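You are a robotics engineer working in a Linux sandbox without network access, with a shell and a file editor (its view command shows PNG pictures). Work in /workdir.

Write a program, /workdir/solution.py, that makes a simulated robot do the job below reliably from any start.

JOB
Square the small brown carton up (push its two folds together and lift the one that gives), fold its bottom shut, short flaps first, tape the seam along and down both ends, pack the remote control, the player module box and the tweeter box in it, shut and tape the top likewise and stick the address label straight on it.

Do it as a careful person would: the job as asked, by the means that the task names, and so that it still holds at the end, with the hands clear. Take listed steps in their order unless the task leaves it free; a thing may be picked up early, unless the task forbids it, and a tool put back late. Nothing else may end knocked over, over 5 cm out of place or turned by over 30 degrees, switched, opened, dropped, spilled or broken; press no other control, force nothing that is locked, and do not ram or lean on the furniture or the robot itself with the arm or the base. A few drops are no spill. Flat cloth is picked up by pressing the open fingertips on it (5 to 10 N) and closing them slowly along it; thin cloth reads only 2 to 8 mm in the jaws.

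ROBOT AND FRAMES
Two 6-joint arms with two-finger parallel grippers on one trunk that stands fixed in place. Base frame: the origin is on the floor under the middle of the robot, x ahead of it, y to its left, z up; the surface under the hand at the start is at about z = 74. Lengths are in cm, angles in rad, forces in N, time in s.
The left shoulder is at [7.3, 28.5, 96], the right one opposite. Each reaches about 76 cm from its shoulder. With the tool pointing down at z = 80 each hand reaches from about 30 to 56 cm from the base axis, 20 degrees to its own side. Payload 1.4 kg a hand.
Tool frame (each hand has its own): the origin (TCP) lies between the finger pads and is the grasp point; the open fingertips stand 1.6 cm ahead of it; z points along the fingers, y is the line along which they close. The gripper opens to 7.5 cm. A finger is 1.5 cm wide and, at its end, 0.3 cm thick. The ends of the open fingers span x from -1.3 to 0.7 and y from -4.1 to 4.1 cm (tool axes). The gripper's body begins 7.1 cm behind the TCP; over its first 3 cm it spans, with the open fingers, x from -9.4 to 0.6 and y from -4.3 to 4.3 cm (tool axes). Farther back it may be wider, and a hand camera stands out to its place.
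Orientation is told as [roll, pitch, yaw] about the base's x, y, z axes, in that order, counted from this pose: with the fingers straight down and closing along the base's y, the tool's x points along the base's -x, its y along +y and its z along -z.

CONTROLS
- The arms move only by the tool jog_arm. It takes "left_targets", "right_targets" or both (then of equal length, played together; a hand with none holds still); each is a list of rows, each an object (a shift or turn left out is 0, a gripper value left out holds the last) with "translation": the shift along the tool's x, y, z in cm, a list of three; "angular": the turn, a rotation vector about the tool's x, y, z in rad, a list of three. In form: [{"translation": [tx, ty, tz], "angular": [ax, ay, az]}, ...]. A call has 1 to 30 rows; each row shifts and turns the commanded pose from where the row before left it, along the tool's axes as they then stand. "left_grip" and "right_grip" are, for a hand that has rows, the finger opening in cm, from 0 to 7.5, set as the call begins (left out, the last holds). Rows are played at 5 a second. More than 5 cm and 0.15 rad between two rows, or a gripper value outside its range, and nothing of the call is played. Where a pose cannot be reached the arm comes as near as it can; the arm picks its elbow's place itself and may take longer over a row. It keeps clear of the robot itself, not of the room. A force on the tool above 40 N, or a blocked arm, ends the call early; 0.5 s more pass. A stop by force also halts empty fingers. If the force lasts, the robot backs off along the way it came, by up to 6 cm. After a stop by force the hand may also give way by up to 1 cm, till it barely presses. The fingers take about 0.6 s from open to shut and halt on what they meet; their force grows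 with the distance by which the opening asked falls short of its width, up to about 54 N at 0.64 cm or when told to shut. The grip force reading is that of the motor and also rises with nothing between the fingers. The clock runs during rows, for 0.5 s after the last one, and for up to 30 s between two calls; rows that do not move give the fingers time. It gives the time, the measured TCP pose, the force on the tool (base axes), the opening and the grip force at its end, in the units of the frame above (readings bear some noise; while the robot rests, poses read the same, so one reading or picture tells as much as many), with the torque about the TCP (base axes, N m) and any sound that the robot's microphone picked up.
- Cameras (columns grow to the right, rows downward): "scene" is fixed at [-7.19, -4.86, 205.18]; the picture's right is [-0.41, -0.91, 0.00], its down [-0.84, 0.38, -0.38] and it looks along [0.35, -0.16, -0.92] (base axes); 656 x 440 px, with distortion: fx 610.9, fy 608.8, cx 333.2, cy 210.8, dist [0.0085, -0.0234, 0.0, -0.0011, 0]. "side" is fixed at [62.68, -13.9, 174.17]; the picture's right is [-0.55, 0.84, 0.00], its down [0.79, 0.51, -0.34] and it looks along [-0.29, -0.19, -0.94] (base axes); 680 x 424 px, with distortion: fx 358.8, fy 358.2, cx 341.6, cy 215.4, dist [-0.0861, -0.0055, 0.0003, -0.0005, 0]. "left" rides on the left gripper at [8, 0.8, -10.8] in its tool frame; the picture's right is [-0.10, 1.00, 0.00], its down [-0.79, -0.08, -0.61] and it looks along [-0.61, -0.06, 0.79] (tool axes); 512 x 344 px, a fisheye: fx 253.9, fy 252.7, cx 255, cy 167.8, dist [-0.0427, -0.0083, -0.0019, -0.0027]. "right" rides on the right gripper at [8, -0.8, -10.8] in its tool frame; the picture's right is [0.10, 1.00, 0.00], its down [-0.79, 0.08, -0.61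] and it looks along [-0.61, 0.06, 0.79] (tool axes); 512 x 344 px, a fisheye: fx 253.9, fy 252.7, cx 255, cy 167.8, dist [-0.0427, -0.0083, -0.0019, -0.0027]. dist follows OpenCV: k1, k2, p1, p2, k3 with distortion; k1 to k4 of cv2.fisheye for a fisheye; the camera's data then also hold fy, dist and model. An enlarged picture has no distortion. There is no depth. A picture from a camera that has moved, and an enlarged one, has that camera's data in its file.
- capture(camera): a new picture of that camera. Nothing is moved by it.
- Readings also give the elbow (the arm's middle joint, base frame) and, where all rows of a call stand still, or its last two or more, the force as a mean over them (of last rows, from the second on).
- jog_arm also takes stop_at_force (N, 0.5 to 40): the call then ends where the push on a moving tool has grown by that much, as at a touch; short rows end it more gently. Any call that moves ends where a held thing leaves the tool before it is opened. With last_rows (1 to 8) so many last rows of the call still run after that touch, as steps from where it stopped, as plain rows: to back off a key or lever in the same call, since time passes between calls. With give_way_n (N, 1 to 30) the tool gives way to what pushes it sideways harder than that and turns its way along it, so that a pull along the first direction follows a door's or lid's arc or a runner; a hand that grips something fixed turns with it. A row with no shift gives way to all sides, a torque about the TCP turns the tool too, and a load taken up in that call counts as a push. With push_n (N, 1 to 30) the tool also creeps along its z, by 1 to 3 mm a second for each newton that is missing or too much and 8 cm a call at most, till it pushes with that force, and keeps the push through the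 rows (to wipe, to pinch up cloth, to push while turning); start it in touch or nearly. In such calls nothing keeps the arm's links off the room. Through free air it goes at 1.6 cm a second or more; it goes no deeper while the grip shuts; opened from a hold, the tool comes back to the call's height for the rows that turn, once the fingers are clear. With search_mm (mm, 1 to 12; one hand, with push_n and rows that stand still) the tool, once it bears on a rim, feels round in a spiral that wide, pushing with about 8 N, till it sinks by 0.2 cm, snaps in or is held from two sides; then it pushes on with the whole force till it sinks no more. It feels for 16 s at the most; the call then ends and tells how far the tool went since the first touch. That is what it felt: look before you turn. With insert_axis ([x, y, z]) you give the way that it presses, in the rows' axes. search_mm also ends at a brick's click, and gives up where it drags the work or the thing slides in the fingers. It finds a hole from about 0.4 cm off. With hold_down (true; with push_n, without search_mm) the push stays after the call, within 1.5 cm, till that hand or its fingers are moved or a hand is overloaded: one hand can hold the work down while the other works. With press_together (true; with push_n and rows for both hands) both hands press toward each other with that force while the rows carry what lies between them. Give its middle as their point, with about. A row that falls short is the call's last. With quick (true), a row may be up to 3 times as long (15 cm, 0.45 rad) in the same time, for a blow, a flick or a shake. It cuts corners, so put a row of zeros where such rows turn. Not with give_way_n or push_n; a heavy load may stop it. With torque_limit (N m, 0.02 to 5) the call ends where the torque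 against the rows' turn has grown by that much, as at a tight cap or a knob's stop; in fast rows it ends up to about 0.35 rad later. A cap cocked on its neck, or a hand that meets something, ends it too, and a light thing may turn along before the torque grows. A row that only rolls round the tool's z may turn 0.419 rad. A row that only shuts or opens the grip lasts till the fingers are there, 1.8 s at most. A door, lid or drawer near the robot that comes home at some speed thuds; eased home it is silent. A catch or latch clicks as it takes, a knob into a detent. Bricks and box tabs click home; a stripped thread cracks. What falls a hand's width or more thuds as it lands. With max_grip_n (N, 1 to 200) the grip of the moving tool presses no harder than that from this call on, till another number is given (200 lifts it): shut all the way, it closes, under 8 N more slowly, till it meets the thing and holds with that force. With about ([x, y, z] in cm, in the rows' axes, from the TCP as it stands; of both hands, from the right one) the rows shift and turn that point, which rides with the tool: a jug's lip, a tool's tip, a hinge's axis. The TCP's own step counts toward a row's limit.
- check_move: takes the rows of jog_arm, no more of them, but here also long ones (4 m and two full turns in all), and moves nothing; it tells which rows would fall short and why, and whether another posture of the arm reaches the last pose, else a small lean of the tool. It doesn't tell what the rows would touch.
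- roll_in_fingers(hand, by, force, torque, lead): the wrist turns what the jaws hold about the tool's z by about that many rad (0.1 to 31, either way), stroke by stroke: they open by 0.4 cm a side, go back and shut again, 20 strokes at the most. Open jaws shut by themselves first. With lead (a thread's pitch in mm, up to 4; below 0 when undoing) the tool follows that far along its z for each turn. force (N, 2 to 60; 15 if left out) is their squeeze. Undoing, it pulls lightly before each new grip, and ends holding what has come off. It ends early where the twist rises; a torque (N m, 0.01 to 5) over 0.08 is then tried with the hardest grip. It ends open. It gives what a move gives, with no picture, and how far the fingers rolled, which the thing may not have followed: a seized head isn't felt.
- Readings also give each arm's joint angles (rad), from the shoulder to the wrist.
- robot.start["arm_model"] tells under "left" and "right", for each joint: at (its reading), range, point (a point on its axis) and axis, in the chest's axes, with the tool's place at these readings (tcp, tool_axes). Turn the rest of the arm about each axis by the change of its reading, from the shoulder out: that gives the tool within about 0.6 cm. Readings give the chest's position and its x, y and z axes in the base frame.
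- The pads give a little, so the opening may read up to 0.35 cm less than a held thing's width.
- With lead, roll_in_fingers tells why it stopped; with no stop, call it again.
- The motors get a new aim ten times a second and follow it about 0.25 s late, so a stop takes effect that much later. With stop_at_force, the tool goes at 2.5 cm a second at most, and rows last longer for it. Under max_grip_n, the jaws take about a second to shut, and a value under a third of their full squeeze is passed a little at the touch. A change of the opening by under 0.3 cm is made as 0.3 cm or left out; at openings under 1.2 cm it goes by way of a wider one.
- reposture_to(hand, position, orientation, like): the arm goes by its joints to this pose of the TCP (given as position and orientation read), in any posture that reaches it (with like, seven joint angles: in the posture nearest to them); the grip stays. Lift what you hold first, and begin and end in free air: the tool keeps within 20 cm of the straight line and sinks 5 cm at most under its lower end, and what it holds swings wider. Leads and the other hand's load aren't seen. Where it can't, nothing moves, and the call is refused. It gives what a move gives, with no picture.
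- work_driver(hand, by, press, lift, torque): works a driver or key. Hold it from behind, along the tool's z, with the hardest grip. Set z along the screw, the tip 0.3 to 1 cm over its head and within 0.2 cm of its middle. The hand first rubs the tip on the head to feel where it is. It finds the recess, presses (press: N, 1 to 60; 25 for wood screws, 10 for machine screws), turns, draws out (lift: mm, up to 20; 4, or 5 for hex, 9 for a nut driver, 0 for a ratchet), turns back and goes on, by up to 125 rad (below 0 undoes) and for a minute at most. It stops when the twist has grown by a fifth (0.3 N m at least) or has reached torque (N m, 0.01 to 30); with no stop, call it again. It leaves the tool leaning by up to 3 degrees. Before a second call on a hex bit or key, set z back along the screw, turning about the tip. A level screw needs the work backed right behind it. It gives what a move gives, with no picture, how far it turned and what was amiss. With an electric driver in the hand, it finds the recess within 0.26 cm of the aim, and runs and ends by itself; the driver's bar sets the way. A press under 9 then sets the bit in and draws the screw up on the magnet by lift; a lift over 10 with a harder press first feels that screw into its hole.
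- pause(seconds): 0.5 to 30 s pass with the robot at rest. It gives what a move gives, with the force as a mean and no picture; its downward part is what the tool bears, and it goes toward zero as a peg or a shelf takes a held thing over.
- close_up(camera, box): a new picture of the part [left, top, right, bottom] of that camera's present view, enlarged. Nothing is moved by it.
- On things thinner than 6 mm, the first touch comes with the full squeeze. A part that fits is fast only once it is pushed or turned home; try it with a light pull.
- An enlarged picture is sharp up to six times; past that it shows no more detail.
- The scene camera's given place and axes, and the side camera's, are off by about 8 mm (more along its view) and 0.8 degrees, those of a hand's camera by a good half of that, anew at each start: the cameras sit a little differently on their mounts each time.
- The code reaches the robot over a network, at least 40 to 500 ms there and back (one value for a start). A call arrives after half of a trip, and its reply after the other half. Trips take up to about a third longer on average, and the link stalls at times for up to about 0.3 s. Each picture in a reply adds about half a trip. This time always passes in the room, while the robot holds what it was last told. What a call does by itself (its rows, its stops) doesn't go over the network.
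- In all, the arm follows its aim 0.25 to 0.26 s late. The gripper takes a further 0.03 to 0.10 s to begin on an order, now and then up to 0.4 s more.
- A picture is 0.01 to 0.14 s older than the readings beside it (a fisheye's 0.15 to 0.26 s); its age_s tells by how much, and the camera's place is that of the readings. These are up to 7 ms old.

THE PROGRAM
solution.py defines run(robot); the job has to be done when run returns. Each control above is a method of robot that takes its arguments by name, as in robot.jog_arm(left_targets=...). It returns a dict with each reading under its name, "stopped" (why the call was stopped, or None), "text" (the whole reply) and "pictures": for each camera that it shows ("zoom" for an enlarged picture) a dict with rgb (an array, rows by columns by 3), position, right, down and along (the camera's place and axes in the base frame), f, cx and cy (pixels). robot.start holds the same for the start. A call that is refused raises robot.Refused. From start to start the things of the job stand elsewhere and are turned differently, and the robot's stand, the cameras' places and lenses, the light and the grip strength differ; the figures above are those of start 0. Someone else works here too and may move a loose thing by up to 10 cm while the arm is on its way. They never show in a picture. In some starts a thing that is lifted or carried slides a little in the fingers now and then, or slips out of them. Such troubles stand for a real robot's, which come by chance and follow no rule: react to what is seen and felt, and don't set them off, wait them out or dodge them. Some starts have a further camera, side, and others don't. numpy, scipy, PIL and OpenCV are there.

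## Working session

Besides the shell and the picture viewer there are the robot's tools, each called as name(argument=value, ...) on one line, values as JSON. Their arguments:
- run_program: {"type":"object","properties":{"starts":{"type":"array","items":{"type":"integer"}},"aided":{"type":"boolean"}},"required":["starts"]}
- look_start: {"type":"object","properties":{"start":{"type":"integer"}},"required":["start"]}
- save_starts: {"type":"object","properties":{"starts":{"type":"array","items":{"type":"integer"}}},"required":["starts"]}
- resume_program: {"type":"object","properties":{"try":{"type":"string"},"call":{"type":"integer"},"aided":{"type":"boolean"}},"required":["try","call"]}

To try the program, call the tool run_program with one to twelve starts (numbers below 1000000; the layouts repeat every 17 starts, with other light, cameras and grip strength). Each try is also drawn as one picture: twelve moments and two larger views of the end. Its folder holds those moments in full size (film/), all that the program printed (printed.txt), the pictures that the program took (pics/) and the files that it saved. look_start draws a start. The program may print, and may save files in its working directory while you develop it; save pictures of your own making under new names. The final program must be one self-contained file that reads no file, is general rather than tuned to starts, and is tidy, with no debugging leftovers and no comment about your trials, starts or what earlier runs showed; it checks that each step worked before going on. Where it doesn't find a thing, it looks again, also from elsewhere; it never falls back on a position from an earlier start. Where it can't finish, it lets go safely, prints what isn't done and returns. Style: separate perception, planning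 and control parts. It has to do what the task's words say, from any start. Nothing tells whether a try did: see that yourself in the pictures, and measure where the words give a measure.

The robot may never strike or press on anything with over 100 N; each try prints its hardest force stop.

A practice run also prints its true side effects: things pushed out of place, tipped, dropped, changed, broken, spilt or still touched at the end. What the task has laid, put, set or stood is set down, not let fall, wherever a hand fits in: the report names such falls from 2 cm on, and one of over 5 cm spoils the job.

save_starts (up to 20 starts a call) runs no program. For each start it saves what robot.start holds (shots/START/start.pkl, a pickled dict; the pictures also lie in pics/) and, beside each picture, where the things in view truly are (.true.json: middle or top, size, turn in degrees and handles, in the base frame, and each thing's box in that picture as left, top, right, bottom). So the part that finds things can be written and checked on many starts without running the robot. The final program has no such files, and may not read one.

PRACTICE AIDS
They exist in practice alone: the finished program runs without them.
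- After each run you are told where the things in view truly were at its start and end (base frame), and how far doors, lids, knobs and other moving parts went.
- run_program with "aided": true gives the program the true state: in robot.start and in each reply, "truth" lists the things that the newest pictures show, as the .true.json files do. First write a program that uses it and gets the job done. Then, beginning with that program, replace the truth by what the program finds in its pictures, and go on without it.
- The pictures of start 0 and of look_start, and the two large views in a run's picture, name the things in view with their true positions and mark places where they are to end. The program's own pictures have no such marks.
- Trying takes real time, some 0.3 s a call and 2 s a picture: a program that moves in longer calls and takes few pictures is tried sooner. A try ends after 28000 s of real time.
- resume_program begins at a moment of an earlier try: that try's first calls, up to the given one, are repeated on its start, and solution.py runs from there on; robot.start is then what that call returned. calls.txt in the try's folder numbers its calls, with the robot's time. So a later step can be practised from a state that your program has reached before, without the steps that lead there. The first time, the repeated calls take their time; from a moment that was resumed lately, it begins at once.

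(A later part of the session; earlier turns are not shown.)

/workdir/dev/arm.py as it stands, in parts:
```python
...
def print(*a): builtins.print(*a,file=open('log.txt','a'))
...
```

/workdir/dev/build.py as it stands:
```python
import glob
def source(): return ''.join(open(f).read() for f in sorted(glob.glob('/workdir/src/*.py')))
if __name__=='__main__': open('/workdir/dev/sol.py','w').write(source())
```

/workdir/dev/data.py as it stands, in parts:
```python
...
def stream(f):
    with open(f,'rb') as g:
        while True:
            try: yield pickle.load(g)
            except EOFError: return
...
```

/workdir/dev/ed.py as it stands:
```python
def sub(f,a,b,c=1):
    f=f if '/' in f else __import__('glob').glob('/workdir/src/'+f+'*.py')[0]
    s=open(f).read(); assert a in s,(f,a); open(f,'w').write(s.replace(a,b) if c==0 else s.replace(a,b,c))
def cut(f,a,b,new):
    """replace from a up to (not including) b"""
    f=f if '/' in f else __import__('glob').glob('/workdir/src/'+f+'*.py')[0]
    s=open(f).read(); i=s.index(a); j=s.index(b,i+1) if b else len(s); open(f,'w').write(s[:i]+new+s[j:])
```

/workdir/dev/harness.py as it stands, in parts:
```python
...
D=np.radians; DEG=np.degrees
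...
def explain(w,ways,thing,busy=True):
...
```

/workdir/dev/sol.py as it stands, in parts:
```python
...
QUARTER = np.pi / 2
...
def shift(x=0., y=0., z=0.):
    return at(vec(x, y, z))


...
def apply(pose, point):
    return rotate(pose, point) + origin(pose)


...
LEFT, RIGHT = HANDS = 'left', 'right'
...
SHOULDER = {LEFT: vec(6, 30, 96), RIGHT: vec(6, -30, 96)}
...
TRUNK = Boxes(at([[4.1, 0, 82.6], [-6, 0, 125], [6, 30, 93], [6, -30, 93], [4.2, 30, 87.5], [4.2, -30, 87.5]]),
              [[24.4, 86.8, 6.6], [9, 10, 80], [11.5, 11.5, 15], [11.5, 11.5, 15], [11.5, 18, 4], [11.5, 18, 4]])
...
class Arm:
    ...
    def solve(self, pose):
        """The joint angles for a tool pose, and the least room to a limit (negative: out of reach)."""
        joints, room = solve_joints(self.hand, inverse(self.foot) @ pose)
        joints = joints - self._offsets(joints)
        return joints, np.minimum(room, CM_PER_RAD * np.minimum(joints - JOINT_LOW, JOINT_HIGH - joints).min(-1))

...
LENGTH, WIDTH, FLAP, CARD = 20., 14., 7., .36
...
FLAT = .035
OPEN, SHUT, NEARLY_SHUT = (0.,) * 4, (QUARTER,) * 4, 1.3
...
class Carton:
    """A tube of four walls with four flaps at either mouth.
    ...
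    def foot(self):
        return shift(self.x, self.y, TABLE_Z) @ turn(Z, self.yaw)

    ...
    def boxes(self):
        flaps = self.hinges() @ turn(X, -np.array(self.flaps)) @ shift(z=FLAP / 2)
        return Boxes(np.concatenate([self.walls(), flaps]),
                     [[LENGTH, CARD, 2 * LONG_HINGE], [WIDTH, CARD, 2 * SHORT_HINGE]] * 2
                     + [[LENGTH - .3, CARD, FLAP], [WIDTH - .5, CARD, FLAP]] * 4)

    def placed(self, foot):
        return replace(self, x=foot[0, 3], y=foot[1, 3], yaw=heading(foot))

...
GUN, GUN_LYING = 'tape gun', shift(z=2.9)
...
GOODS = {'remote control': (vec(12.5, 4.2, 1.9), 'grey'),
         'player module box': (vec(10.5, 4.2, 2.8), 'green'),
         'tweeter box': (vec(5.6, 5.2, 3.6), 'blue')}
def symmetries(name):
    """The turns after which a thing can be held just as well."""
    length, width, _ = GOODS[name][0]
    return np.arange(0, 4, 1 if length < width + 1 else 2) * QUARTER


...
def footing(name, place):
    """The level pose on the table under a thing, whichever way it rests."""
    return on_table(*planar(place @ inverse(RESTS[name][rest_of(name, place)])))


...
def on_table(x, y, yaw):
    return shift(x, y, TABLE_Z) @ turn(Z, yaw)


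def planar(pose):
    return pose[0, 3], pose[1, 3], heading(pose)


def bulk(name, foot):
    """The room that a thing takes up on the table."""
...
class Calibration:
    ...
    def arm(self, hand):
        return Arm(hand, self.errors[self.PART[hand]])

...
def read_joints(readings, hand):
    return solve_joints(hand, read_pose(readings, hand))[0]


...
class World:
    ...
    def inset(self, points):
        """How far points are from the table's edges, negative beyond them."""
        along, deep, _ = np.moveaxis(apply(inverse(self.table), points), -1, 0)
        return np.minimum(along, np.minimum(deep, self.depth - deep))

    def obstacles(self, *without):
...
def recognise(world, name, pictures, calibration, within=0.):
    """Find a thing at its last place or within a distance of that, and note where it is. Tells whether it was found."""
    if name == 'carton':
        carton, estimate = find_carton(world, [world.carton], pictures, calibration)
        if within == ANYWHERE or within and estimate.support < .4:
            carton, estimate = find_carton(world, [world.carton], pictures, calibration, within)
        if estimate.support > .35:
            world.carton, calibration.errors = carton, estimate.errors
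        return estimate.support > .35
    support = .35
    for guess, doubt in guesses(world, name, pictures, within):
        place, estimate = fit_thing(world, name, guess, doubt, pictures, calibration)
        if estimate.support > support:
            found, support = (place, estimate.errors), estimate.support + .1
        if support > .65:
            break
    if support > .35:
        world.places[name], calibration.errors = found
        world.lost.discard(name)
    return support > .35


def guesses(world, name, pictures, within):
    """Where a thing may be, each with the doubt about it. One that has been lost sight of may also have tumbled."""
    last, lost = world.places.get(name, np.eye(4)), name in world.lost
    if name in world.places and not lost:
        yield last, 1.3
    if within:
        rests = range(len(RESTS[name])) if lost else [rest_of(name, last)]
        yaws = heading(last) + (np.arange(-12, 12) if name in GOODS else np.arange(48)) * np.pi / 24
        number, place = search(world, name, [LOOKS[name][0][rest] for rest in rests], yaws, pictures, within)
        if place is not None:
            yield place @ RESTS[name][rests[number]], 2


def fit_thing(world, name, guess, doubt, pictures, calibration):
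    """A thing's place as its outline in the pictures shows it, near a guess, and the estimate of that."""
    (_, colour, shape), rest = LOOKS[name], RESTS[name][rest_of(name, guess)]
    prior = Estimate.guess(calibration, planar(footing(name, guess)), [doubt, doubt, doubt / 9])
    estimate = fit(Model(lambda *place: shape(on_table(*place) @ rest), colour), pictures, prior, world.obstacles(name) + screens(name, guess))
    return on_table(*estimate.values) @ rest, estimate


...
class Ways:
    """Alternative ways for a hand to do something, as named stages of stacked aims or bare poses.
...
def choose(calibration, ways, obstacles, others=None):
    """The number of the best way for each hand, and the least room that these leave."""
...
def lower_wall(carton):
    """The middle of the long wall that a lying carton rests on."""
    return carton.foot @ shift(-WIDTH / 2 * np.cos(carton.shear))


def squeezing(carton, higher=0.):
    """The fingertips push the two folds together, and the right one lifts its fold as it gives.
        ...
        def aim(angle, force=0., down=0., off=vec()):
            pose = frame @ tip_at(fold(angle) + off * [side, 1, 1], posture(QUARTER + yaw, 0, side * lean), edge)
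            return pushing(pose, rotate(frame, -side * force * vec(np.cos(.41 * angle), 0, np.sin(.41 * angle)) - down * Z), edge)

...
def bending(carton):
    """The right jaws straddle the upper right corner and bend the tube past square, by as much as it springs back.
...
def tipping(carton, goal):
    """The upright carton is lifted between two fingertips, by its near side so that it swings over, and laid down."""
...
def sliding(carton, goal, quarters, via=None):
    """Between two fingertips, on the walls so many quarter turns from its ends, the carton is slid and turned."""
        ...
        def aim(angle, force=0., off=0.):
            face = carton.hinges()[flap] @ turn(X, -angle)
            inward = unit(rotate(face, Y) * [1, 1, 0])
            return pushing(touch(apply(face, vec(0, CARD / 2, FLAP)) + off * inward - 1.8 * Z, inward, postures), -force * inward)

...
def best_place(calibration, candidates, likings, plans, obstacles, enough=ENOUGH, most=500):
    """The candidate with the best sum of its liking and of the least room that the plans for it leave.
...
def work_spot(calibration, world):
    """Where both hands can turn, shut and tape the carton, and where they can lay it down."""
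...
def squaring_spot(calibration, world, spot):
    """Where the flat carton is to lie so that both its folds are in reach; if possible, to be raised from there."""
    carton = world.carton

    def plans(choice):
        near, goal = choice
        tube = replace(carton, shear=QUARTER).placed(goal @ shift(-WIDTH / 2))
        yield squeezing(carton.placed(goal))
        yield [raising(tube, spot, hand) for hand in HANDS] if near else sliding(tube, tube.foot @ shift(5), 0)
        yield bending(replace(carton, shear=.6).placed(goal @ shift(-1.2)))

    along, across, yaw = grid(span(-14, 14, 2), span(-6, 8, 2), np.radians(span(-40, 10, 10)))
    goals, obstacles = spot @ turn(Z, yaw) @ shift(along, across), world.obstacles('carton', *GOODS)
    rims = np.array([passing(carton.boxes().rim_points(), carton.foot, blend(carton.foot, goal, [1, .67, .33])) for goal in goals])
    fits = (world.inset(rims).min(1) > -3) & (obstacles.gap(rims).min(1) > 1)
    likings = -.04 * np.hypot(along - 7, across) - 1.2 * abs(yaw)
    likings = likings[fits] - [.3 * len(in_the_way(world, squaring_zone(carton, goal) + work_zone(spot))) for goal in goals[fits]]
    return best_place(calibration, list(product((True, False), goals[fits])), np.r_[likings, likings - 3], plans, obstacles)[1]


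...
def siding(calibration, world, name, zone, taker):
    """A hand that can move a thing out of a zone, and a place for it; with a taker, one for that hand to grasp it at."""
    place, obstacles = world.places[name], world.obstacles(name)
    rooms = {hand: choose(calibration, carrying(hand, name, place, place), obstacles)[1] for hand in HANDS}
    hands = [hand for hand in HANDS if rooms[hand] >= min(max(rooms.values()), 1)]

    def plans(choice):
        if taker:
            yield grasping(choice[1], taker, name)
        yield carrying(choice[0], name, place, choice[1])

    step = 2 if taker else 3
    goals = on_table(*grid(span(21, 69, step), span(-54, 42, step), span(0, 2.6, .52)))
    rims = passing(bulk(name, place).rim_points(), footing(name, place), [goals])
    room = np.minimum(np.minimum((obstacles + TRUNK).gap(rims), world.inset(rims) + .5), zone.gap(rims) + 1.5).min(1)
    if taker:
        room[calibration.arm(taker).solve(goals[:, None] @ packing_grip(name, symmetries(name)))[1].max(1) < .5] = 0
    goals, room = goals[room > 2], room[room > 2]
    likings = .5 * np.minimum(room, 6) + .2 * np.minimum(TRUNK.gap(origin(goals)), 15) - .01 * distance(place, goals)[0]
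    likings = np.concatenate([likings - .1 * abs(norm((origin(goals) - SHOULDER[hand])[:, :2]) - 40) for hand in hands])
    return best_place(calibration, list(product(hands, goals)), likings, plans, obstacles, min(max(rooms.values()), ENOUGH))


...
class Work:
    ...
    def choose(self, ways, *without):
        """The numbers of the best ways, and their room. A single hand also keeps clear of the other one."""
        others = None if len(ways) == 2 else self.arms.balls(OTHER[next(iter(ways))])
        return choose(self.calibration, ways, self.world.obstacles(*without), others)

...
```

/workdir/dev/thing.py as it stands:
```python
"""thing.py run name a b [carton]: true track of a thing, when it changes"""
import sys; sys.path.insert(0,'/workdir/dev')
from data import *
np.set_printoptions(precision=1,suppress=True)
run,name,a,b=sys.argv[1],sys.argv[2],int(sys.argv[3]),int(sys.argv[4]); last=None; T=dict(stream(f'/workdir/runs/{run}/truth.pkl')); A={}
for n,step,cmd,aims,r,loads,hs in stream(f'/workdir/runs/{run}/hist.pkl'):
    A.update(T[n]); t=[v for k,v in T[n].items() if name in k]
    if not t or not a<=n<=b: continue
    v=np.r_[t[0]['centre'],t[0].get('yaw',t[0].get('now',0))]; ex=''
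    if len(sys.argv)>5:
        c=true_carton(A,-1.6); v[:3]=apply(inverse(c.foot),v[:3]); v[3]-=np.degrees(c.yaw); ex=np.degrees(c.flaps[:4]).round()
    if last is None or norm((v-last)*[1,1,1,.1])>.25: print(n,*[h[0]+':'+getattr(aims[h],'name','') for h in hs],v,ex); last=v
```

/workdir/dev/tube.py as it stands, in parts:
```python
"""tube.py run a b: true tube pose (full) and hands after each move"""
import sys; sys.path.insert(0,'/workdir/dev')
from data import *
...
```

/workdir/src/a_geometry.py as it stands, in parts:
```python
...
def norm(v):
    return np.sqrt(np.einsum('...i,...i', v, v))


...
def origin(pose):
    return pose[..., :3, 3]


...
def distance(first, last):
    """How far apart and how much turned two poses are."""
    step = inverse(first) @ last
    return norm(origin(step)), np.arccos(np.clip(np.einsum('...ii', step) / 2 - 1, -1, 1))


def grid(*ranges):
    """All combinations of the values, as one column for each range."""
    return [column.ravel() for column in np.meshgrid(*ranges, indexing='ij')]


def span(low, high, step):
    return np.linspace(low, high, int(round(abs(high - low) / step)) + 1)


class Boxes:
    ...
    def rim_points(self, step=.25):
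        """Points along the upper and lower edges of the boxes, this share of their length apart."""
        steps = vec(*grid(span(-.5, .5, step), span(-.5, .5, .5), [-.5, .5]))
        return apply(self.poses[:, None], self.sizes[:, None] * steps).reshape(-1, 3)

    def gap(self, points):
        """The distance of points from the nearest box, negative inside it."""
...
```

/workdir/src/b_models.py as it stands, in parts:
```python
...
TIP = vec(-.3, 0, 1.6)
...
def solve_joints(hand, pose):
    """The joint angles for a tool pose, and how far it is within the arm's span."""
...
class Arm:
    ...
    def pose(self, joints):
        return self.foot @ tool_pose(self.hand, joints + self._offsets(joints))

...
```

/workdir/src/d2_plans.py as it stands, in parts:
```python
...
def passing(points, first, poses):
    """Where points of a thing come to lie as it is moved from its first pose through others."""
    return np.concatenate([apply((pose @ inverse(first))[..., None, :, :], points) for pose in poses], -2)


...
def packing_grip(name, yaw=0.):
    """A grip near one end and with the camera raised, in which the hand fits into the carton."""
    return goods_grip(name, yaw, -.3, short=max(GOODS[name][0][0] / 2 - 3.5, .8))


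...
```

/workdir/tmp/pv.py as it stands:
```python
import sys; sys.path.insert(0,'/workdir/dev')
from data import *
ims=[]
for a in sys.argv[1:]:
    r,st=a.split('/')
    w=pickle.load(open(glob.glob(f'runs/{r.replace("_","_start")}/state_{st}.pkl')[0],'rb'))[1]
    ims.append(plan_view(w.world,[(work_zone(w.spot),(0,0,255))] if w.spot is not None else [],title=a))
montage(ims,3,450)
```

View /workdir/tmp/a.png

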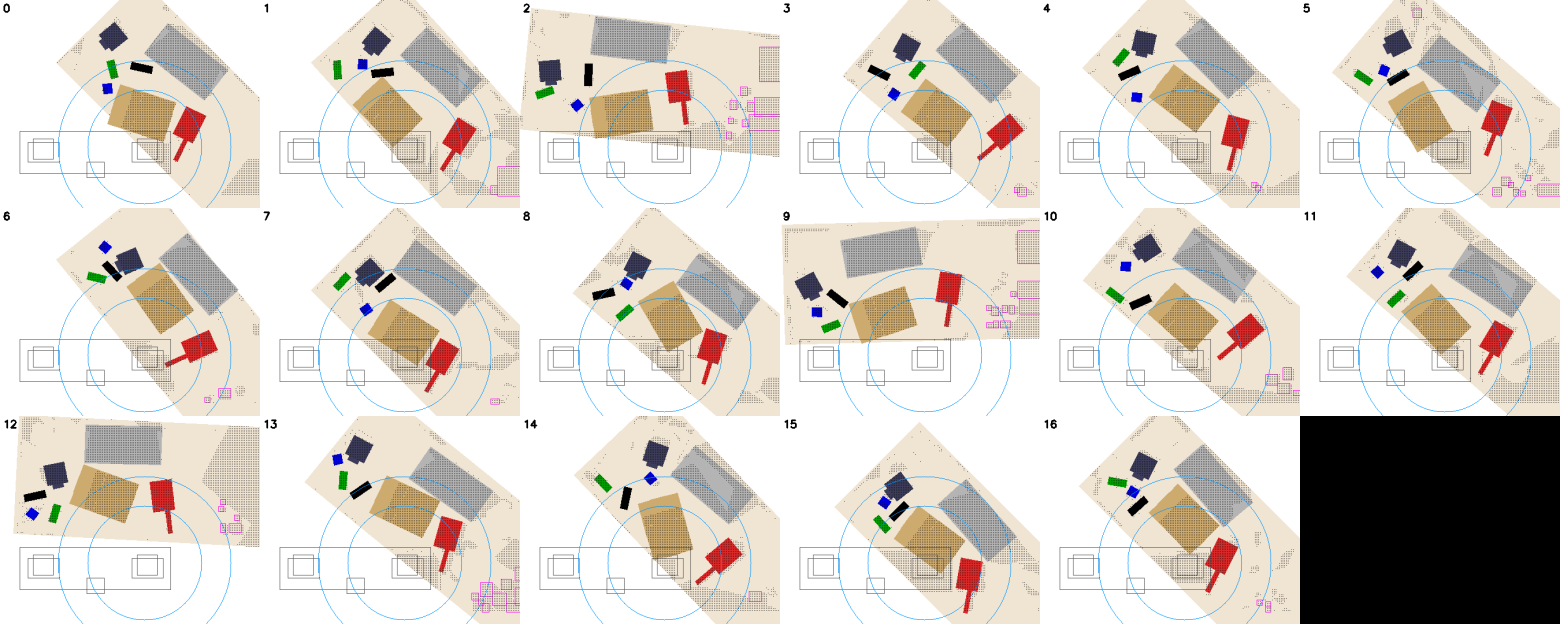

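```bash
cd /workdir && cat > tmp/e.py <<'E'
import sys; sys.path.insert(0,'/workdir/dev')
from ed import *
cut('d3',"    step = 2 if taker else 3\n","    return best_place(calibration, list(product(hands, goals))","""    def handy(hand):
        return calibration.arm(hand).solve(goals[:, None] @ packing_grip(name, symmetries(name)))[1].max(1) > (.5 if taker else 1.5)

    step = 2 if taker else 3
    goals = on_table(*grid(span(-9, 69, step), span(-78, 42, step), span(0, 2.6, .52)))
    rims = passing(bulk(name, place).rim_points(), footing(name, place), [goals])
    room = np.minimum(np.minimum((obstacles + TRUNK).gap(rims), world.inset(rims) + .5), zone.gap(rims) + 1.5).min(1)
    fits = (room > 2) & (handy(taker) if taker else True)
    goals, middles = goals[fits], origin(goals[fits])
    likings = (.5 * np.minimum(room[fits], 6) + .2 * np.minimum((TRUNK + bulk(GUN, world.places[GUN])).gap(middles), 15)
               - .01 * distance(place, goals)[0])
    likings = np.concatenate([likings + handy(hand) - .1 * abs(norm((middles - SHOULDER[hand])[:, :2]) - 40) for hand in hands])
""")
cut('c5',"    support = .35\n    for guess","\n\ndef guesses","""    support, obstacles = .35, world.obstacles(name)
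    for guess, doubt in guesses(world, name, pictures, within):
        place, estimate = fit_thing(world, name, guess, doubt, pictures, calibration)
        if estimate.support > support and (name not in GOODS or obstacles.gap(bulk(name, place).rim_points()).min() > -1.2):
            found, support = (place, estimate.errors), estimate.support + .1
        if support > .65:
            break
    if support > .35:
        world.places[name], calibration.errors = found
        world.lost.discard(name)
    return support > .35
""")
E
python3 tmp/e.py; python3 dev/build.py; grep -n "def gap" -A12 src/a_geometry.py; grep -n "def rim_points" -A10 src/a_geometry.py; sed -n 16,60p src/d2_plans.py; python3 dev/tube.py 073_start66 85 262 | cut -c1-120 | head -30
```

```text
146:    def gap(self, points):
147-        """The distance of points from the nearest box, negative inside it."""
148-        flat = np.ascontiguousarray(np.reshape(points, (-1, 3)).T, np.float32)
149-        nearest = np.full(flat.shape[1], 99, np.float32)
150-        for back, size in zip(np.float32(inverse(self.poses)), np.float32(self.sizes)):
151-            beyond = np.abs(back[:3, :3] @ flat + back[:3, 3:]) - size[:, None] / 2
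152-            gap = np.sqrt((np.maximum(beyond, 0) ** 2).sum(0)) + np.minimum(beyond.max(0), 0)
153-            nearest = np.minimum(nearest, gap)
154-        return nearest.reshape(np.shape(points)[:-1])
155-
156-    def hide(self, eye, points):
157-        """Which points lie behind a box, seen from the eye."""
158-        hidden = np.zeros(len(points), bool)
141:    def rim_points(self, step=.25):
142-        """Points along the upper and lower edges of the boxes, this share of their length apart."""
143-        steps = vec(*grid(span(-.5, .5, step), span(-.5, .5, .5), [-.5, .5]))
144-        return apply(self.poses[:, None], self.sizes[:, None] * steps).reshape(-1, 3)
145-
146-    def gap(self, points):
147-        """The distance of points from the nearest box, negative inside it."""
148-        flat = np.ascontiguousarray(np.reshape(points, (-1, 3)).T, np.float32)
149-        nearest = np.full(flat.shape[1], 99, np.float32)
150-        for back, size in zip(np.float32(inverse(self.poses)), np.float32(self.sizes)):
151-            beyond = np.abs(back[:3, :3] @ flat + back[:3, 3:]) - size[:, None] / 2
def dragging(carton, goal, hands=HANDS):
    """A fingertip of each hand presses on the flat carton and slides it. One alone cannot turn it."""
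    feet = blend(carton.foot, goal, [0, .33, .67, 1])
    along, across, tilt, lean = grid([0, 5, 9, 13], [-8, 0, 8], span(0, .75, .25), [0, .35])
    liking = -abs(along - 10 * (len(hands) - 1)) / 6 - abs(across) / 14 - tilt - lean
    ways = {}
    for hand in hands:
        postures = posture(bearing(hand, origin(goal)), tilt, SIDE[hand] * lean)
        poses = [touch(apply(foot, vec(SIDE[hand] * along, across, 1)), Z, postures) for foot in feet]
        ways[hand] = Ways(0, liking, ready=[raised(poses[0], 6)], press=[poses[0]],
                          drag=[pushing(pose, -6 * Z) for pose in poses], leave=[poses[-1], raised(poses[-1], 5)])
    return ways


def lower_wall(carton):
    """The middle of the long wall that a lying carton rests on."""
    return carton.foot @ shift(-WIDTH / 2 * np.cos(carton.shear))


def squeezing(carton, higher=0.):
    """The fingertips push the two folds together, and the right one lifts its fold as it gives.

    A push opens the tube only between its two layers. So each hand leans outward and
    stands on the table with one finger, which puts the other one's edge at that height.
    """
    frame, lean, yaw = lower_wall(carton), .62, span(-.6, .6, .3)
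    ways = {}
    for hand, side in SIDE.items():
        def fold(angle):
            return vec(side * LENGTH / 2, 0, CARD) + (side > 0) * WIDTH * vec(np.cos(angle), 0, np.sin(angle))

        def aim(angle, force=0., down=0., off=vec()):
            pose = frame @ tip_at(fold(angle) + off * [side, 1, 1], posture(QUARTER + yaw, 0, side * lean), edge)
            return pushing(pose, rotate(frame, -side * force * vec(np.cos(.41 * angle), 0, np.sin(.41 * angle)) - down * Z), edge)

        opening = max((fold(FLAT)[2] + higher) / np.sin(lean) - 2 * TIP_HALF[1], 0)
        edge, rest = TIP + side * (opening / 2 + TIP_HALF[1]) * Y, 2. * (side < 0)
        ways[hand] = Ways(opening, -abs(yaw), ready=[aim(FLAT, off=vec(2, 0, 4))],
                          lower=[aim(FLAT, off=1.6 * X), aim(FLAT, down=4, off=1.6 * X)],
                          pinch=[aim(FLAT, 3, 4), aim(FLAT, 10, 4), aim(.17, 10, rest)],
                          squeeze=[aim(.17, 17, rest)], strain=[aim(.17, 25, rest)],
                          lift=[aim(*step, rest) for step in ((.22, 17), (.34, 15), (.52, 12), (.78, 8), (1.05, 5), (1.35, 4))],
                          leave=[aim(1.2), aim(.55), aim(.5, off=vec(2, 0, 2))])
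    return ways

87  ? r[57.4 -42.4 5.9]w4.2
89 set_d ? r[57.1 -42.0 -0.5]w4.2
90  ? r[57.1 -42.2 -0.5]w6.6
91 leave ? r[57.3 -42.2 5.6]w6.6
92  ? l[28.3 -20.7 7.6]w0.0 r[21.9 -42.1 6.9]w0.0
99 press ? l[28.8 -20.7 1.7]w0.0 r[21.9 -42.2 1.2]w0.0
100 drag ? l[29.8 -1.5 1.1]w0.0 r[36.8 -24.7 1.4]w0.0
101 drag ? l[29.9 -0.5 1.2]w0.0 r[37.6 -23.8 1.4]w0.0
102 leave ? l[30.1 0.1 6.2]w0.0 r[39.2 -22.8 6.2]w0.0
107  ? l[29.8 -6.6 7.2]w0.0 r[29.7 -25.7 7.2]w0.0
114 press ? l[29.8 -6.6 1.3]w0.0 r[29.1 -25.2 1.4]w0.0
115 drag ? l[30.0 -6.0 1.2]w0.0 r[29.1 -24.8 1.5]w0.0
116 drag ? l[30.1 -5.1 1.3]w0.0 r[29.5 -24.1 1.6]w0.0
117 leave ? l[30.4 -3.6 6.3]w0.0 r[31.0 -22.9 6.4]w0.0
122  ? l[30.4 -5.4 7.4]w0.0 r[29.8 -24.2 7.4]w0.0
129 press ? l[30.0 -5.3 1.3]w0.0 r[29.3 -24.1 1.4]w0.0
130 drag ? l[30.2 -5.1 1.2]w0.0 r[29.3 -23.9 1.5]w0.0
131 drag ? l[30.2 -5.0 1.2]w0.0 r[29.4 -23.9 1.5]w0.0
132 leave ? l[29.9 -4.2 6.3]w0.0 r[30.8 -23.4 6.2]w0.0
137  ? l[30.0 -5.4 7.3]w0.0 r[29.7 -24.0 7.3]w0.0
144 press ? l[29.9 -5.1 1.3]w0.0 r[29.5 -24.0 1.4]w0.0
145 drag ? l[30.0 -5.0 1.2]w0.0 r[29.5 -23.8 1.4]w0.0
146 drag ? l[30.0 -5.0 1.2]w0.0 r[29.5 -23.8 1.5]w0.0
147 leave ? l[30.1 -3.9 5.9]w0.0 r[30.7 -23.4 6.3]w0.0
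154  ? l[30.0 -5.1 7.3]w0.0 r[29.9 -23.9 7.2]w0.0
161 press ? l[29.9 -5.2 1.3]w0.0 r[29.4 -24.2 1.4]w0.0
162 drag ? l[30.0 -5.0 1.2]w0.0 r[29.4 -24.0 1.4]w0.0
163 drag ? l[30.1 -4.9 1.2]w0.0 r[29.5 -24.0 1.5]w0.0
164 leave ? l[30.0 -4.3 6.2]w0.0 r[30.6 -23.5 6.3]w0.0
169  ? l[30.0 -5.2 7.2]w0.0 r[29.6 -24.2 7.2]w0.0
```

```bash
cd /workdir && sed -n 62,88p src/d2_plans.py; grep -n "def explain" -A14 dev/harness.py | cut -c1-220; cat > tmp/t.py <<'E'
import sys; sys.path.insert(0,'/workdir/dev')
from data import *
import sol,inspect
from harness import explain
src=inspect.getsource(sol.squeezing)
def variant(a,b):
    d=dict(vars(sol)); exec(src.replace(a,b),d); return d['squeezing']
sq9=variant('span(-.6, .6, .3)','span(-.9, .9, .3)'); sq12=variant('span(-.6, .6, .3)','span(-1.2, 1.2, .3)')
for f in sorted(glob.glob('runs/07[123]*/state_square.pkl')):
    s=int(f.split('start')[1].split('/')[0])
    w=pickle.load(open(f,'rb'))[1]; W=w.world; c=W.carton; ob=W.obstacles('carton',*GOODS)
    r=[sol.choose(w.calibration,p(c),ob) for p in (squeezing,sq9,sq12)]
    if r[0][1]<1.5: print(f[5:16],s%17,np.array(planar(c.foot)),[(round(float(x[1]),1),int(x[0][RIGHT])) for x in r])
E
python3 tmp/t.py 2>&1 | grep -v tight
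```

```text
def bending(carton):
    """The right jaws straddle the upper right corner and bend the tube past square, by as much as it springs back.

    The left fingers keep it from sliding until the pressure from above does.
    """
    frame = lower_wall(carton)
    tilt, lean = grid(span(-.3, .6, .1), [-.1, 0, .1])
    opening = 4.5

    def corner(angle, force=vec(), off=vec()):
        point = vec(10 + 11.8 * np.cos(angle) + .5 * np.sin(angle), 0, .3 + 11.8 * np.sin(angle) - .3 * np.cos(angle))
        postures = posture(QUARTER, tilt, lean + np.arcsin(2.2 * np.sin(max(angle, QUARTER)) / opening))
        return pushing(frame @ tip_at(point + off, postures, TIP - opening / 2 * Y), rotate(frame, force))

    def stop(off=vec(), force=vec()):
        return pushing(frame @ tip_at(vec(-10.4, 0, .4) + off, posture(QUARTER, tilt, lean - .6)), rotate(frame, force))

    start, liking = carton.shear, -abs(tilt - .1) - 8 * abs(lean)
    held, away = stop(force=vec(2, 0, -1)), stop(vec(-8, 0, 13))
    return {LEFT: Ways(0, liking, ready=[stop(vec(-2, 0, 3))], lower=[stop(vec(-1.2))], push=[held] * 4,
                       clear=[stop(vec(-2.5, 0, 1.5)), away], bend=[away] * 2, leave=[away] * 3),
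            RIGHT: Ways(opening, liking, ready=[corner(start, off=vec(3.5, 0, 4))], lower=[corner(start, off=vec(2.5, 0, .5))],
                        push=[corner(angle, -2 * X, .7 * Z) for angle in np.linspace(start + .1, 1.71, 4)],
                        clear=[corner(1.75, vec(-2, 0, -6))] * 2, bend=[corner(angle, vec(-1, 0, -5)) for angle in (2.05, 2.42)],
                        leave=[corner(2.05), corner(1.55), corner(1.5, off=vec(2, 0, 4))])}


215:def explain(w,ways,thing,busy=True):
216-    o=w.world.obstacles(thing); others=w.arms.balls(OTHER[next(iter(ways))]) if busy and len(ways)==1 else None
217-    n,room=_choose(w.calibration,ways,o,others); out=[]
218-    for h,k in n.items():
219-        W=ways[h]; arm=w.calibration.arm(h); q,r=arm.solve(W.poses[k]); B=arm.balls(q,W.opening,W.load,(1+FLEX)*deflection(h,q,W.wrenches[k]))
220-        names=[s for s,a in W.stages.items() for _ in a]
221-        for what,g in (('reach',r[:,None]),('self',clearances(B,Boxes(),None,W.slack)),('obst',clearances(B,o,None,W.slack)),('avoid',clearances(B,Boxes(),None,W.slack,W.avoid)),('other',clearances(B,Boxes(),others,W
222-            if g.min()<room+.05: i,j=peak(-g); out.append(f'{h[0]}:{what}:{names[i]}{i}@{j}'+(f'/{ball_gaps(others,B[i,j:j+1]).argmin()}:{ball_gaps(others,B[i,j:j+1]).min():.1f}' if what=='other' else '')); break
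223-    return ' '.join(out) or 'pair/swept'
224-_fcar=sol.fit_carried
225-def fcar_(world,name,exp,pictures,cal):
226-    r=_fcar(world,name,exp,pictures,cal); t=G.fresh.get(TN[name][0]); I=inverse(world.carton.foot)
227-    a=rotate(I,origin(r)-origin(exp))[1]; b=rotate(I,t['centre']-origin(exp@GUN_LYING))[1] if t else 0
228-    if max(abs(a),abs(b))>.6: log('lineup',a,'true',b)
229-    return r
071_start12 12 [44.9 -1.9 -1.4] [(1.5, 2), (1.5, 3), (1.5, 4)]
071_start15 15 [ 30.4 -12.9  -1.7] [(-1.1, 2), (-1.1, 3), (-0.5, 8)]
071_start5/ 5 [37.  -5.3 -1.9] [(0.8, 2), (0.8, 3), (0.8, 4)]
071_start8/ 8 [ 32.5 -20.3  -2. ] [(-1.5, 4), (2.6, 6), (2.6, 7)]
072_start15 15 [ 30.9 -11.9  -1.7] [(-0.7, 1), (0.4, 6), (0.4, 7)]
072_start24 7 [ 30.4 -13.2  -1.8] [(0.9, 4), (2.5, 6), (3.0, 8)]
073_start15 15 [ 30.4 -13.4  -1.7] [(-0.5, 1), (-0.5, 2), (-0.5, 3)]
073_start24 7 [ 30.2 -13.2  -1.8] [(-0.4, 4), (2.8, 6), (2.8, 7)]
073_start66 15 [ 29.8 -14.4  -1.6] [(-1.4, 0), (-0.7, 6), (-0.7, 7)]
```

```bash
cd /workdir && cat > tmp/t.py <<'E'
import sys; sys.path.insert(0,'/workdir/dev')
from data import *
import sol,inspect
ch=sol.choose
from harness import explain
src=inspect.getsource(sol.squeezing)
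def variant(*ab):
    d=dict(vars(sol)); s=src
    for a,b in ab: assert a in s; s=s.replace(a,b)
    exec(s,d); return d['squeezing']
sq=variant(('span(-.6, .6, .3)','span(-1.05, 1.05, .15)'))
w=pickle.load(open('runs/073_start66/state_square.pkl','rb'))[1]; W=w.world; c=W.carton
for n in GOODS: del W.places[n]
ob=W.obstacles('carton'); print(planar(w.spot))
R=[]
for x,y,yaw in product(span(27,36,1),span(-24,-4,2),span(-125,-75,5)):
    g=on_table(x,y,D(yaw)); k=c.placed(g); rim=k.boxes().rim_points()
    gap=ob.gap(rim).min()
    if gap<.3 or W.inset(rim).min()<-3: continue
    tube=replace(k,shear=QUARTER).placed(g@shift(-WIDTH/2))
    r=ch(w.calibration,sq(k),ob)
    R.append((r[1],x,y,yaw,gap,TRUNK.gap(tube.boxes().rim_points()).min(),W.inset(rim).min(),k,tube,r[0]))
for r in sorted(R,key=lambda r:-r[0])[:16]:
    k,tube=r[7:9]; print(np.array(r[:7]),int(r[9][RIGHT]),explain(w,sq(k),'carton'),'bend %.1f slide %.1f'%(ch(w.calibration,bending(replace(k,shear=.6).placed(k.foot@shift(-1.2))),ob)[1],ch(w.calibration,sliding(tube,tube.foot@shift(5),0),ob)[1]))
E
python3 tmp/t.py 2>&1 | grep -v tight; grep -n "HAND_SHAPE\|def hand_balls" -A9 src/b_models.py | head -40
```

```text
(np.float64(34.0), np.float64(-24.0), np.float64(-1.5707963267948966))
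[   2.8   29.   -10.  -110.     2.2    0.8   -1.8] 14 r:reach:lift13@0 bend -4.3 slide -0.9
[  2.7  30.  -12.  -80.    0.8  -0.6  -2.4] 0 r:self:pinch3@30 bend 0.2 slide -0.4
[   2.6   29.   -10.  -105.     2.5    0.8   -2.6] 13 r:obst:lower1@32 bend -2.3 slide -0.5
[   2.5   29.   -12.  -110.     2.     0.8   -0.3] 14 r:reach:lift13@0 bend -2.5 slide -0.9
[  2.4  31.  -14.  -85.    1.5   1.8  -0.2] 0 r:self:pinch3@30 bend 0.7 slide 0.2
[   2.3   30.   -10.  -110.     1.2    1.8   -1. ] 13 l:obst:ready0@33 bend -5.0 slide 0.1
[   2.3   28.   -10.  -110.     3.1   -0.2   -2.5] 14 r:self:lower1@30 bend -3.5 slide -1.9
[   2.3   28.   -12.  -110.     3.    -0.2   -1. ] 14 l:obst:ready0@33 r:self:lower1@30 bend -1.8 slide -1.9
[   2.    30.   -12.  -110.     1.1    1.8    0.4] 14 r:obst:lower1@32 bend -3.3 slide 0.1
[   2.    30.   -10.  -105.     1.8    1.8   -1.9] 13 r:obst:lower1@32 bend -3.1 slide 0.5
[   2.    28.   -12.  -105.     2.8   -0.2   -1.9] 14 r:reach:lift13@0 bend 0.2 slide -1.5
[   2.    27.   -12.  -105.     3.8   -1.2   -2.6] 13 l:obst:ready0@33 bend 1.0 slide -2.5
[  1.8  32.  -14.  -85.    0.7   2.8   0.5] 0 r:obst:lower1@15 bend 1.7 slide -0.4
[   1.7   30.   -12.  -115.     1.1    1.9    1.3] 14 r:self:lower1@30 bend -5.0 slide -0.2
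[   1.7   28.   -14.  -110.     1.8   -0.2    0.4] 14 r:obst:lower1@32 bend 0.0 slide -1.9
[   1.7   29.   -12.  -105.     1.8    0.8   -1.2] 14 l:obst:ready0@33 bend -0.5 slide -0.5
```

```bash
cd /workdir && cat > tmp/e.py <<'E'
import sys; sys.path.insert(0,'/workdir/dev')
from ed import *
sub('d2',"lower_wall(carton), .62, span(-.6, .6, .3)","lower_wall(carton), .62, span(-1, 1, .2)")
sub('d2',"Ways(opening, -abs(yaw), ready=[aim(FLAT","Ways(opening, -2 * yaw ** 2, ready=[aim(FLAT")
sub('d3',"grid(span(-14, 14, 2), span(-6, 8, 2), np.radians(span(-40, 10, 10)))","grid(span(-14, 14, 2), span(-6, 8, 1), np.radians(span(-40, 15, 5)))")
sub('d3',"np.r_[likings, likings - 3], plans, obstacles)[1]","np.r_[likings, likings - 3], plans, obstacles, most=1500)[1]")
E
python3 tmp/e.py; python3 dev/build.py; cat > tmp/sq.py <<'E'
import sys; sys.path.insert(0,'/workdir/dev')
from data import *
import sol
ch=sol.choose
from harness import explain
sol.choose=ch
from multiprocessing import Pool
def one(f):
    w=pickle.load(open(f,'rb'))[1]; W=w.world; c=W.carton; t=time.time()
    w.spot,w.bed=work_spot(w.calibration,W); t1=time.time(); g=squaring_spot(w.calibration,W,w.spot); t2=time.time(); k=c.placed(g)
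    for n in GOODS: del W.places[n]
    ob=W.obstacles('carton'); tube=replace(k,shear=QUARTER).placed(g@shift(-WIDTH/2)); up=Carton(*planar(w.spot),upright=True,flaps=SHUT+OPEN)
    P=dict(sq=squeezing(k),bend=bending(replace(k,shear=.6).placed(g@shift(-1.2))),slide=sliding(tube,tube.foot@shift(5),0),tip=tipping(up,w.bed))
    pl=lambda p:np.array(planar(p))*[1,1,57.3]
    return f'{f[5:16]} {pl(w.spot).round()} {pl(g).round()} {t1-t:.0f}s {t2-t1:.0f}s '+' '.join(f'{n} {ch(w.calibration,p,ob)[1]:.1f} '+(explain(w,p,"carton") if ch(w.calibration,p,ob)[1]<1 else '') for n,p in P.items())
fs=[f for f in sorted(glob.glob('runs/07[123]*/state_room.pkl')) if int(f.split('start')[1].split('/')[0])%17 in (5,7,15,8)]
with Pool(2) as P: print('\n'.join(P.map(one,fs)))
E
python3 tmp/sq.py
```

```text
071_start15 [ 34. -24. -85.] [ 30. -14. -85.] 23s 9s sq 0.9 r:self:pinch4@30 bend 1.1  slide 1.0  tip 1.7 
071_start5/ [ 38.  -6. -80.] [  39.   -4. -110.] 21s 10s sq 2.4  bend 2.5  slide 3.0  tip 0.6 r:obst:leave9@32
071_start8/ [ 38. -20. -95.] [  33.  -26. -125.] 5s 21s sq 1.9  bend 2.1  slide 2.1  tip 0.9 r:self:pinch2@30
072_start15 [ 34. -24. -85.] [ 30. -14. -85.] 24s 10s sq 0.9 r:self:pinch4@30 bend 1.1  slide 1.0  tip 1.8 
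072_start22 [ 40.  -6. -80.] [  36.   -6. -120.] 24s 12s sq 1.9  bend 1.9  slide 3.0  tip 1.1 
072_start24 [ 36. -20. -80.] [  31.  -29. -115.] 19s 16s sq 1.4  bend 2.8  slide 0.7 pair/swept tip 1.3 
072_start8/ [ 36. -18. -95.] [  32.  -27. -125.] 7s 35s sq 1.6  bend 2.1  slide 1.4  tip 0.9 r:obst:leave9@32
073_start15 [ 34. -24. -85.] [ 30. -14. -85.] 27s 11s sq 1.1  bend 1.1  slide 1.0  tip 1.7 
073_start22 [ 38.  -6. -80.] [  35.   -7. -120.] 28s 16s sq 1.5  bend 3.0  slide 3.0  tip 0.5 r:obst:leave9@32
073_start24 [ 36. -20. -80.] [  31.  -29. -115.] 21s 16s sq 1.4  bend 2.8  slide 0.7 pair/swept tip 1.3 
073_start58 [ 36. -20. -80.] [  31.  -29. -115.] 18s 18s sq 1.4  bend 2.8  slide 0.7 pair/swept tip 1.5 
073_start66 [ 34. -24. -90.] [ 30. -14. -85.] 29s 11s sq 1.3  bend 1.1  slide 1.0  tip 0.6 r:self:pinch2@30
```

```bash
cd /workdir; awk '$1>=526 && $1<=706' runs/073_start51/log.txt | egrep "see|held|fit" | cut -c1-100; python3 dev/thing.py 073_start51 remote 520 706; python3 dev/tube.py 073_start51 527 580 | cut -c1-100
```

```text
549 see remot L rest0 [0 0 -1.2]
571 see remot L rest0 [-0 -0.2 0.4]
604 see remot moved9 [-0.1 -0.1 -0.4]
626 see remot L rest0 [-0.1 -0.2 0.3]
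643 see remot L rest0 [-0.2 -0.3 1.3]
660 see remot L rest0 [-0.2 -0.2 0.1]
685 see remot None
690 see remot None
690 see remot L* None
695 see remot L* moved6 rest1 [-1.3 0.8 -1.2]
700 see remot None
705 see remot None
705 see remot L* moved63 rest1 [17.5 61.3 80.9]
527 l: [ 64.9   0.2  74.9 120. ] 
577 r:lower [ 57.4  -4.   74.9 118. ] 
579 r: [ 56.9  -4.3  74.9 117. ] 
671 r:lower [ 56.9  -3.9  75.  116. ] 
672 r:lift [ 55.8  -4.5  78.7 115. ] 
675 r: [ 56.  -34.9  93.5 134. ] 
676 r: [ 42.3 -42.8  82.4 151. ] 
678 r:set_down [ 45.8 -45.9  82.5 149. ] 
679 r: [ 45.4 -46.2  74.9 144. ] 
527  [41.7 -16.0 5.0] y84 r-90 p0 s88  l[44.0 17.5 28.0]w4.5
528  ? r[62.2 0.1 7.6]w6.6
533 lower ? r[54.4 -6.3 0.9]w6.6
534 lower ? r[53.9 -6.7 0.9]w6.6
539 lower ? r[53.4 -6.2 0.4]w3.5
540 lower ? r[53.4 -5.8 0.2]w1.7
541 lower ? r[53.4 -5.8 -0.1]w0.0
542  ? r[54.5 -8.1 1.0]w6.5
543 ready ? r[62.2 -0.2 7.8]w6.5
550  ? r[62.4 -0.1 7.7]w6.5
555 lower ? r[54.8 -6.0 0.9]w6.5
556 lower ? r[54.1 -6.4 0.9]w6.5
561 lower ? r[53.0 -6.4 0.4]w3.2
562 lower ? r[52.5 -6.4 0.1]w1.4
563 lower ? r[52.1 -6.6 -0.2]w0.0
564  ? r[53.4 -8.8 1.0]w6.5
565 ready ? r[63.0 1.0 7.4]w6.5
572  ? r[63.8 -1.6 7.0]w6.5
577 lower ? r[54.8 -4.0 2.6]w6.5
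578  ? l[43.9 17.5 27.8]w4.5
579  ? r[54.0 -4.4 2.6]w6.5
580 leave ? l[41.2 18.9 36.4]w4.5
```

```bash
cd /workdir && cat > tmp/t.py <<'E'
import sys; sys.path.insert(0,'/workdir/dev')
from data import *
for n,step,cmd,aims,r,loads,hs in stream('runs/073_start51/hist.pkl'):
    if n in(528,533,534,539,86,87,88,89): print(n,apply(aims[RIGHT].pose,TIP),aims[RIGHT].pose[:3,2],apply(cmd[RIGHT],TIP),solve_joints(RIGHT,cmd[RIGHT])[0],read_joints(r,RIGHT),r['right_ft_force'],r['text'][-0:][:0])
E
python3 tmp/t.py; sed -n 16,62p src/b_models.py
```

```text
CM_PER_RAD = 12.
JOINT_AXES = np.array([Z, Y, Y, Y, X, Z])
JOINT_STIFFNESS = np.array([8000., 8000, 8000, 1000, 1000, 1000])
# The links bend too, unseen by the motors, by this share of what the joints give.
FLEX = .18
HAND_WEIGHT, HAND_BALANCE = 6.5, vec(-3, 0, -9)
LINKS = at([[0, 0, 0], [2, 0, 0], [0, 0, 26.4], [-6, 0, 24.5], [0, 0, 7.4], [0, 0, 3.55], [4.4, 0, 13.08]])

WIDE_OPEN = 7.5
TIP = vec(-.3, 0, 1.6)
TIP_HALF = vec(.8, .3, 0)

# Balls (x, y, z, radius) that cover the arm, each in the frame of its link.
FINGER_BALLS = np.array([[-.3, .2, 1.1, .6], [-.8, .4, -.5, 1], [-.3, .6, -2.4, 1], [-2.6, .6, -2.3, 1.1],
                         [-.5, 1.2, -4.9, 1.3], [-3, 1.2, -4.7, 1.4], [-5.6, 1.2, -5.4, 1.4], [-8.1, 1.2, -6.3, 1.3]])
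GRIPPER_BALLS = np.array([[x, y, -8, 1.7] for x in (-7.7, -4.4, -1) for y in (-2.9, 0, 2.9)]
                         + [[-4.4, 0, -11.8, 3.2], [-7.8, 0, -11, 1.9], [-4.4, 0, -16.6, 3.5],
                            [2, 0, -12.4, .9], [5, 0, -12.4, .9], [8.4, 0, -12, 1.9]])
LINK_BALLS = {3: np.array([[-7, y, z, 2.3] for y, z in ((0, 8.8), (-1.4, 7.4), (1.4, 7.4), (0, 5))] + [[-3.6, 0, 7.4, 3.2], [0, 0, 0, 5]]),
              2: np.array([[-6, 0, z, 3.7] for z in (18, 13, 8, 3)] + [[-2, 0, 0, 6.5]]),
              1: np.array([[0, 0, z, 4.] for z in (19, 13, 7)])}
HAND_BALLS = 2 * len(FINGER_BALLS) + len(GRIPPER_BALLS) + len(LINK_BALLS[3])
UPPER_ARM = slice(HAND_BALLS + 5, HAND_BALLS + 8)

TRUNK = Boxes(at([[4.1, 0, 82.6], [-6, 0, 125], [6, 30, 93], [6, -30, 93], [4.2, 30, 87.5], [4.2, -30, 87.5]]),
              [[24.4, 86.8, 6.6], [9, 10, 80], [11.5, 11.5, 15], [11.5, 11.5, 15], [11.5, 18, 4], [11.5, 18, 4]])
TABLE = Boxes(shift(40, 0, TABLE_Z - 10), [300, 300, 20])


def bearing(hand, point):
    """The direction of a point from a shoulder."""
    return np.arctan2(*(point - SHOULDER[hand])[1::-1])


def link_poses(hand, joints):
    """The poses of the six links and of the tool."""
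    poses = [at(SHOULDER[hand])]
    for index, axis in enumerate(JOINT_AXES):
        poses.append(poses[-1] @ LINKS[index] @ turn(axis, joints[..., index]))
    return poses[1:] + [poses[-1] @ LINKS[6]]


def tool_pose(hand, joints):
    return link_poses(hand, joints)[6]


def solve_joints(hand, pose):Traceback (most recent call last):
  File "/workdir/tmp/t.py", line 4, in <module>
    if n in(528,533,534,539,86,87,88,89): print(n,apply(aims[RIGHT].pose,TIP),aims[RIGHT].pose[:3,2],apply(cmd[RIGHT],TIP),solve_joints(RIGHT,cmd[RIGHT])[0],read_joints(r,RIGHT),r['right_ft_force'],r['text'][-0:][:0])
                                                                                                                                                                                                      ~^^^^^^^^
KeyError: 'text'
```

```bash
cd /workdir && sed -i "s/,r\['text'\]\[-0:\]\[:0\]//" tmp/t.py && python3 tmp/t.py; sed -n 62,135p src/b_models.py
```

```text
86 [65.68  0.02 82.02] [ 0.77  0.1  -0.62] [ 52.51 -27.51  82.4 ] [-0.18  0.53  1.97  0.09 -0.81 -1.2 ] [ 0.55  1.12  0.91  0.22  0.29 -0.03] [-2.3, -0.2, 1.9]
88 [65.69  0.02 76.03] [ 0.78  0.1  -0.62] [66.27  0.83 83.78] [ 0.55  1.12  0.9   0.21  0.3  -0.02] [ 0.55  1.24  0.94  0.1   0.3  -0.02] [-6.5, -4.1, 0.4]
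89 [65.69  0.02 76.03] [ 0.78  0.1  -0.62] [65.75  0.61 76.48] [ 0.55  1.24  0.95  0.08  0.29 -0.02] [ 0.55  1.24  0.94  0.09  0.3  -0.02] [1.6, -0.1, -0.2]
528 [62.25  0.04 81.49] [ 0.68  0.05 -0.73] [ 21.18 -23.76 104.27] [ 0.61 -0.72  2.02  1.35  0.03 -0.79] [0.58 1.13 0.83 0.48 0.31 0.01] [1.8, 0.7, 1.1]
533 [65.15  0.22 75.58] [ 0.68  0.04 -0.73] [62.56  0.32 81.99] [0.58 1.13 0.82 0.47 0.31 0.01] [0.56 1.45 0.33 1.19 0.3  0.03] [6.0, 3.6, 5.4]
534 [65.15  0.22 75.58] [ 0.68  0.04 -0.73] [ 47.84 -10.72  71.59] [ 0.55  1.51  0.39  1.39  0.3  -0.  ] [0.56 1.42 0.39 1.18 0.3  0.03] [-1.7, -0.5, 6.7]
539 [65.15  0.22 75.58] [ 0.68  0.04 -0.73] [ 47.2  -11.14  71.66] [ 0.55  1.52  0.38  1.43  0.3  -0.  ] [0.57 1.38 0.49 1.12 0.29 0.  ] [-5.5, -1.7, 8.5]
def solve_joints(hand, pose):
    """The joint angles for a tool pose, and how far it is within the arm's span."""
    upper, fore, crook = 26.4, np.hypot(6, 24.5), np.arctan2(6, 24.5)
    wrist = apply(pose, vec(-4.4, 0, -16.63)) - SHOULDER[hand]
    swing = np.arctan2(wrist[..., 1], wrist[..., 0])
    axes = turn(Z, -swing) @ pose
    pitch = wrap(np.arctan2(axes[..., 0, 2], axes[..., 2, 2]) - 2.35) + 2.35
    out = norm(wrist[..., :2]) - 2 - 7.4 * np.sin(pitch)
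    rise = wrist[..., 2] - 7.4 * np.cos(pitch)
    length = np.hypot(out, rise)
    bend = np.arccos(np.clip((length ** 2 - upper ** 2 - fore ** 2) / (2 * upper * fore), -1, 1))
    shoulder = np.arctan2(out, rise) - np.arctan2(fore * np.sin(bend), upper + fore * np.cos(bend))
    joints = np.stack([swing, shoulder, bend + crook, pitch - shoulder - bend - crook,
                       -np.arcsin(np.clip(axes[..., 1, 2], -1, 1)), np.arctan2(axes[..., 1, 0], axes[..., 1, 1])], -1)
    return joints, np.minimum(upper + fore - length, norm(wrist[..., :2]) - 6)


def wrench_at(pose, point, force):
    """The force and the torque (N cm) about the TCP for a force at a point of the tool."""
    torque = np.cross(rotate(pose, point), force)
    return np.concatenate([np.broadcast_to(force, torque.shape), torque], -1)


def deflection(hand, joints, wrench):
    """How far the joints give when the tool exerts a wrench."""
    poses = np.stack(link_poses(hand, joints), -3)
    force, torque = wrench[..., None, :3], wrench[..., None, 3:]
    moments = np.cross(origin(poses[..., 6:, :, :]) - origin(poses[..., :6, :, :]), force) + torque
    return (rotate(poses[..., :6, :, :], JOINT_AXES) * moments).sum(-1) / JOINT_STIFFNESS


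def place_balls(pose, balls):
    centres = balls[..., :3] @ np.swapaxes(pose[..., :3, :3], -1, -2) + origin(pose)[..., None, :]
    return np.concatenate([centres, np.broadcast_to(balls[..., 3:], centres.shape[:-1] + (1,))], -1)


class Arm:
    """An arm as it truly is. Joint angles are those that its motors read.

    Its errors are six joint offsets, its sag, and the shift and tilt of its foot.
    """
    # The readings are zeroed so that, in this posture, the joint offsets do not displace the TCP.
    ZEROED = np.array([0, .3, 1.9, np.pi - 2.2, 0, 0])

    def __init__(self, hand, errors):
        self.hand, self.errors = hand, errors
        read, true = origin(tool_pose(hand, np.array([self.ZEROED, self.ZEROED + self._offsets(self.ZEROED)])))
        self.foot = at(read) @ twist(np.r_[errors[7:12], 0]) @ at(-true)

    def _offsets(self, joints):
        weight = wrench_at(tool_pose(self.hand, joints), HAND_BALANCE, -HAND_WEIGHT * Z)
        return self.errors[:6] + (1 + self.errors[6]) * FLEX * deflection(self.hand, joints, weight)

    def pose(self, joints):
        return self.foot @ tool_pose(self.hand, joints + self._offsets(joints))

    def solve(self, pose):
        """The joint angles for a tool pose, and the least room to a limit (negative: out of reach)."""
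        joints, room = solve_joints(self.hand, inverse(self.foot) @ pose)
        joints = joints - self._offsets(joints)
        return joints, np.minimum(room, CM_PER_RAD * np.minimum(joints - JOINT_LOW, JOINT_HIGH - joints).min(-1))

    def balls(self, joints, opening, load=None, lead=0.):
        """Balls that cover the arm, from the fingertips to the upper arm, and then those of its load.

        Each is given twice: where it is, and where the robot reckons it to be by a command that leads the joints.
        """
        finger = FINGER_BALLS + [0, opening / 2, 0, 0]
        fingers = np.stack([finger, finger * [1, -1, 1, 1]], 1).reshape(-1, 4)
        parts = [(6, fingers), (6, GRIPPER_BALLS), *LINK_BALLS.items()] + ([] if load is None else [(6, load)])
        true = [self.foot @ pose for pose in link_poses(self.hand, joints + self._offsets(joints))]
        return np.concatenate([np.concatenate([place_balls(poses[link], balls) for link, balls in parts], -2)
                               for poses in (true, link_poses(self.hand, joints + lead))], -1)
```

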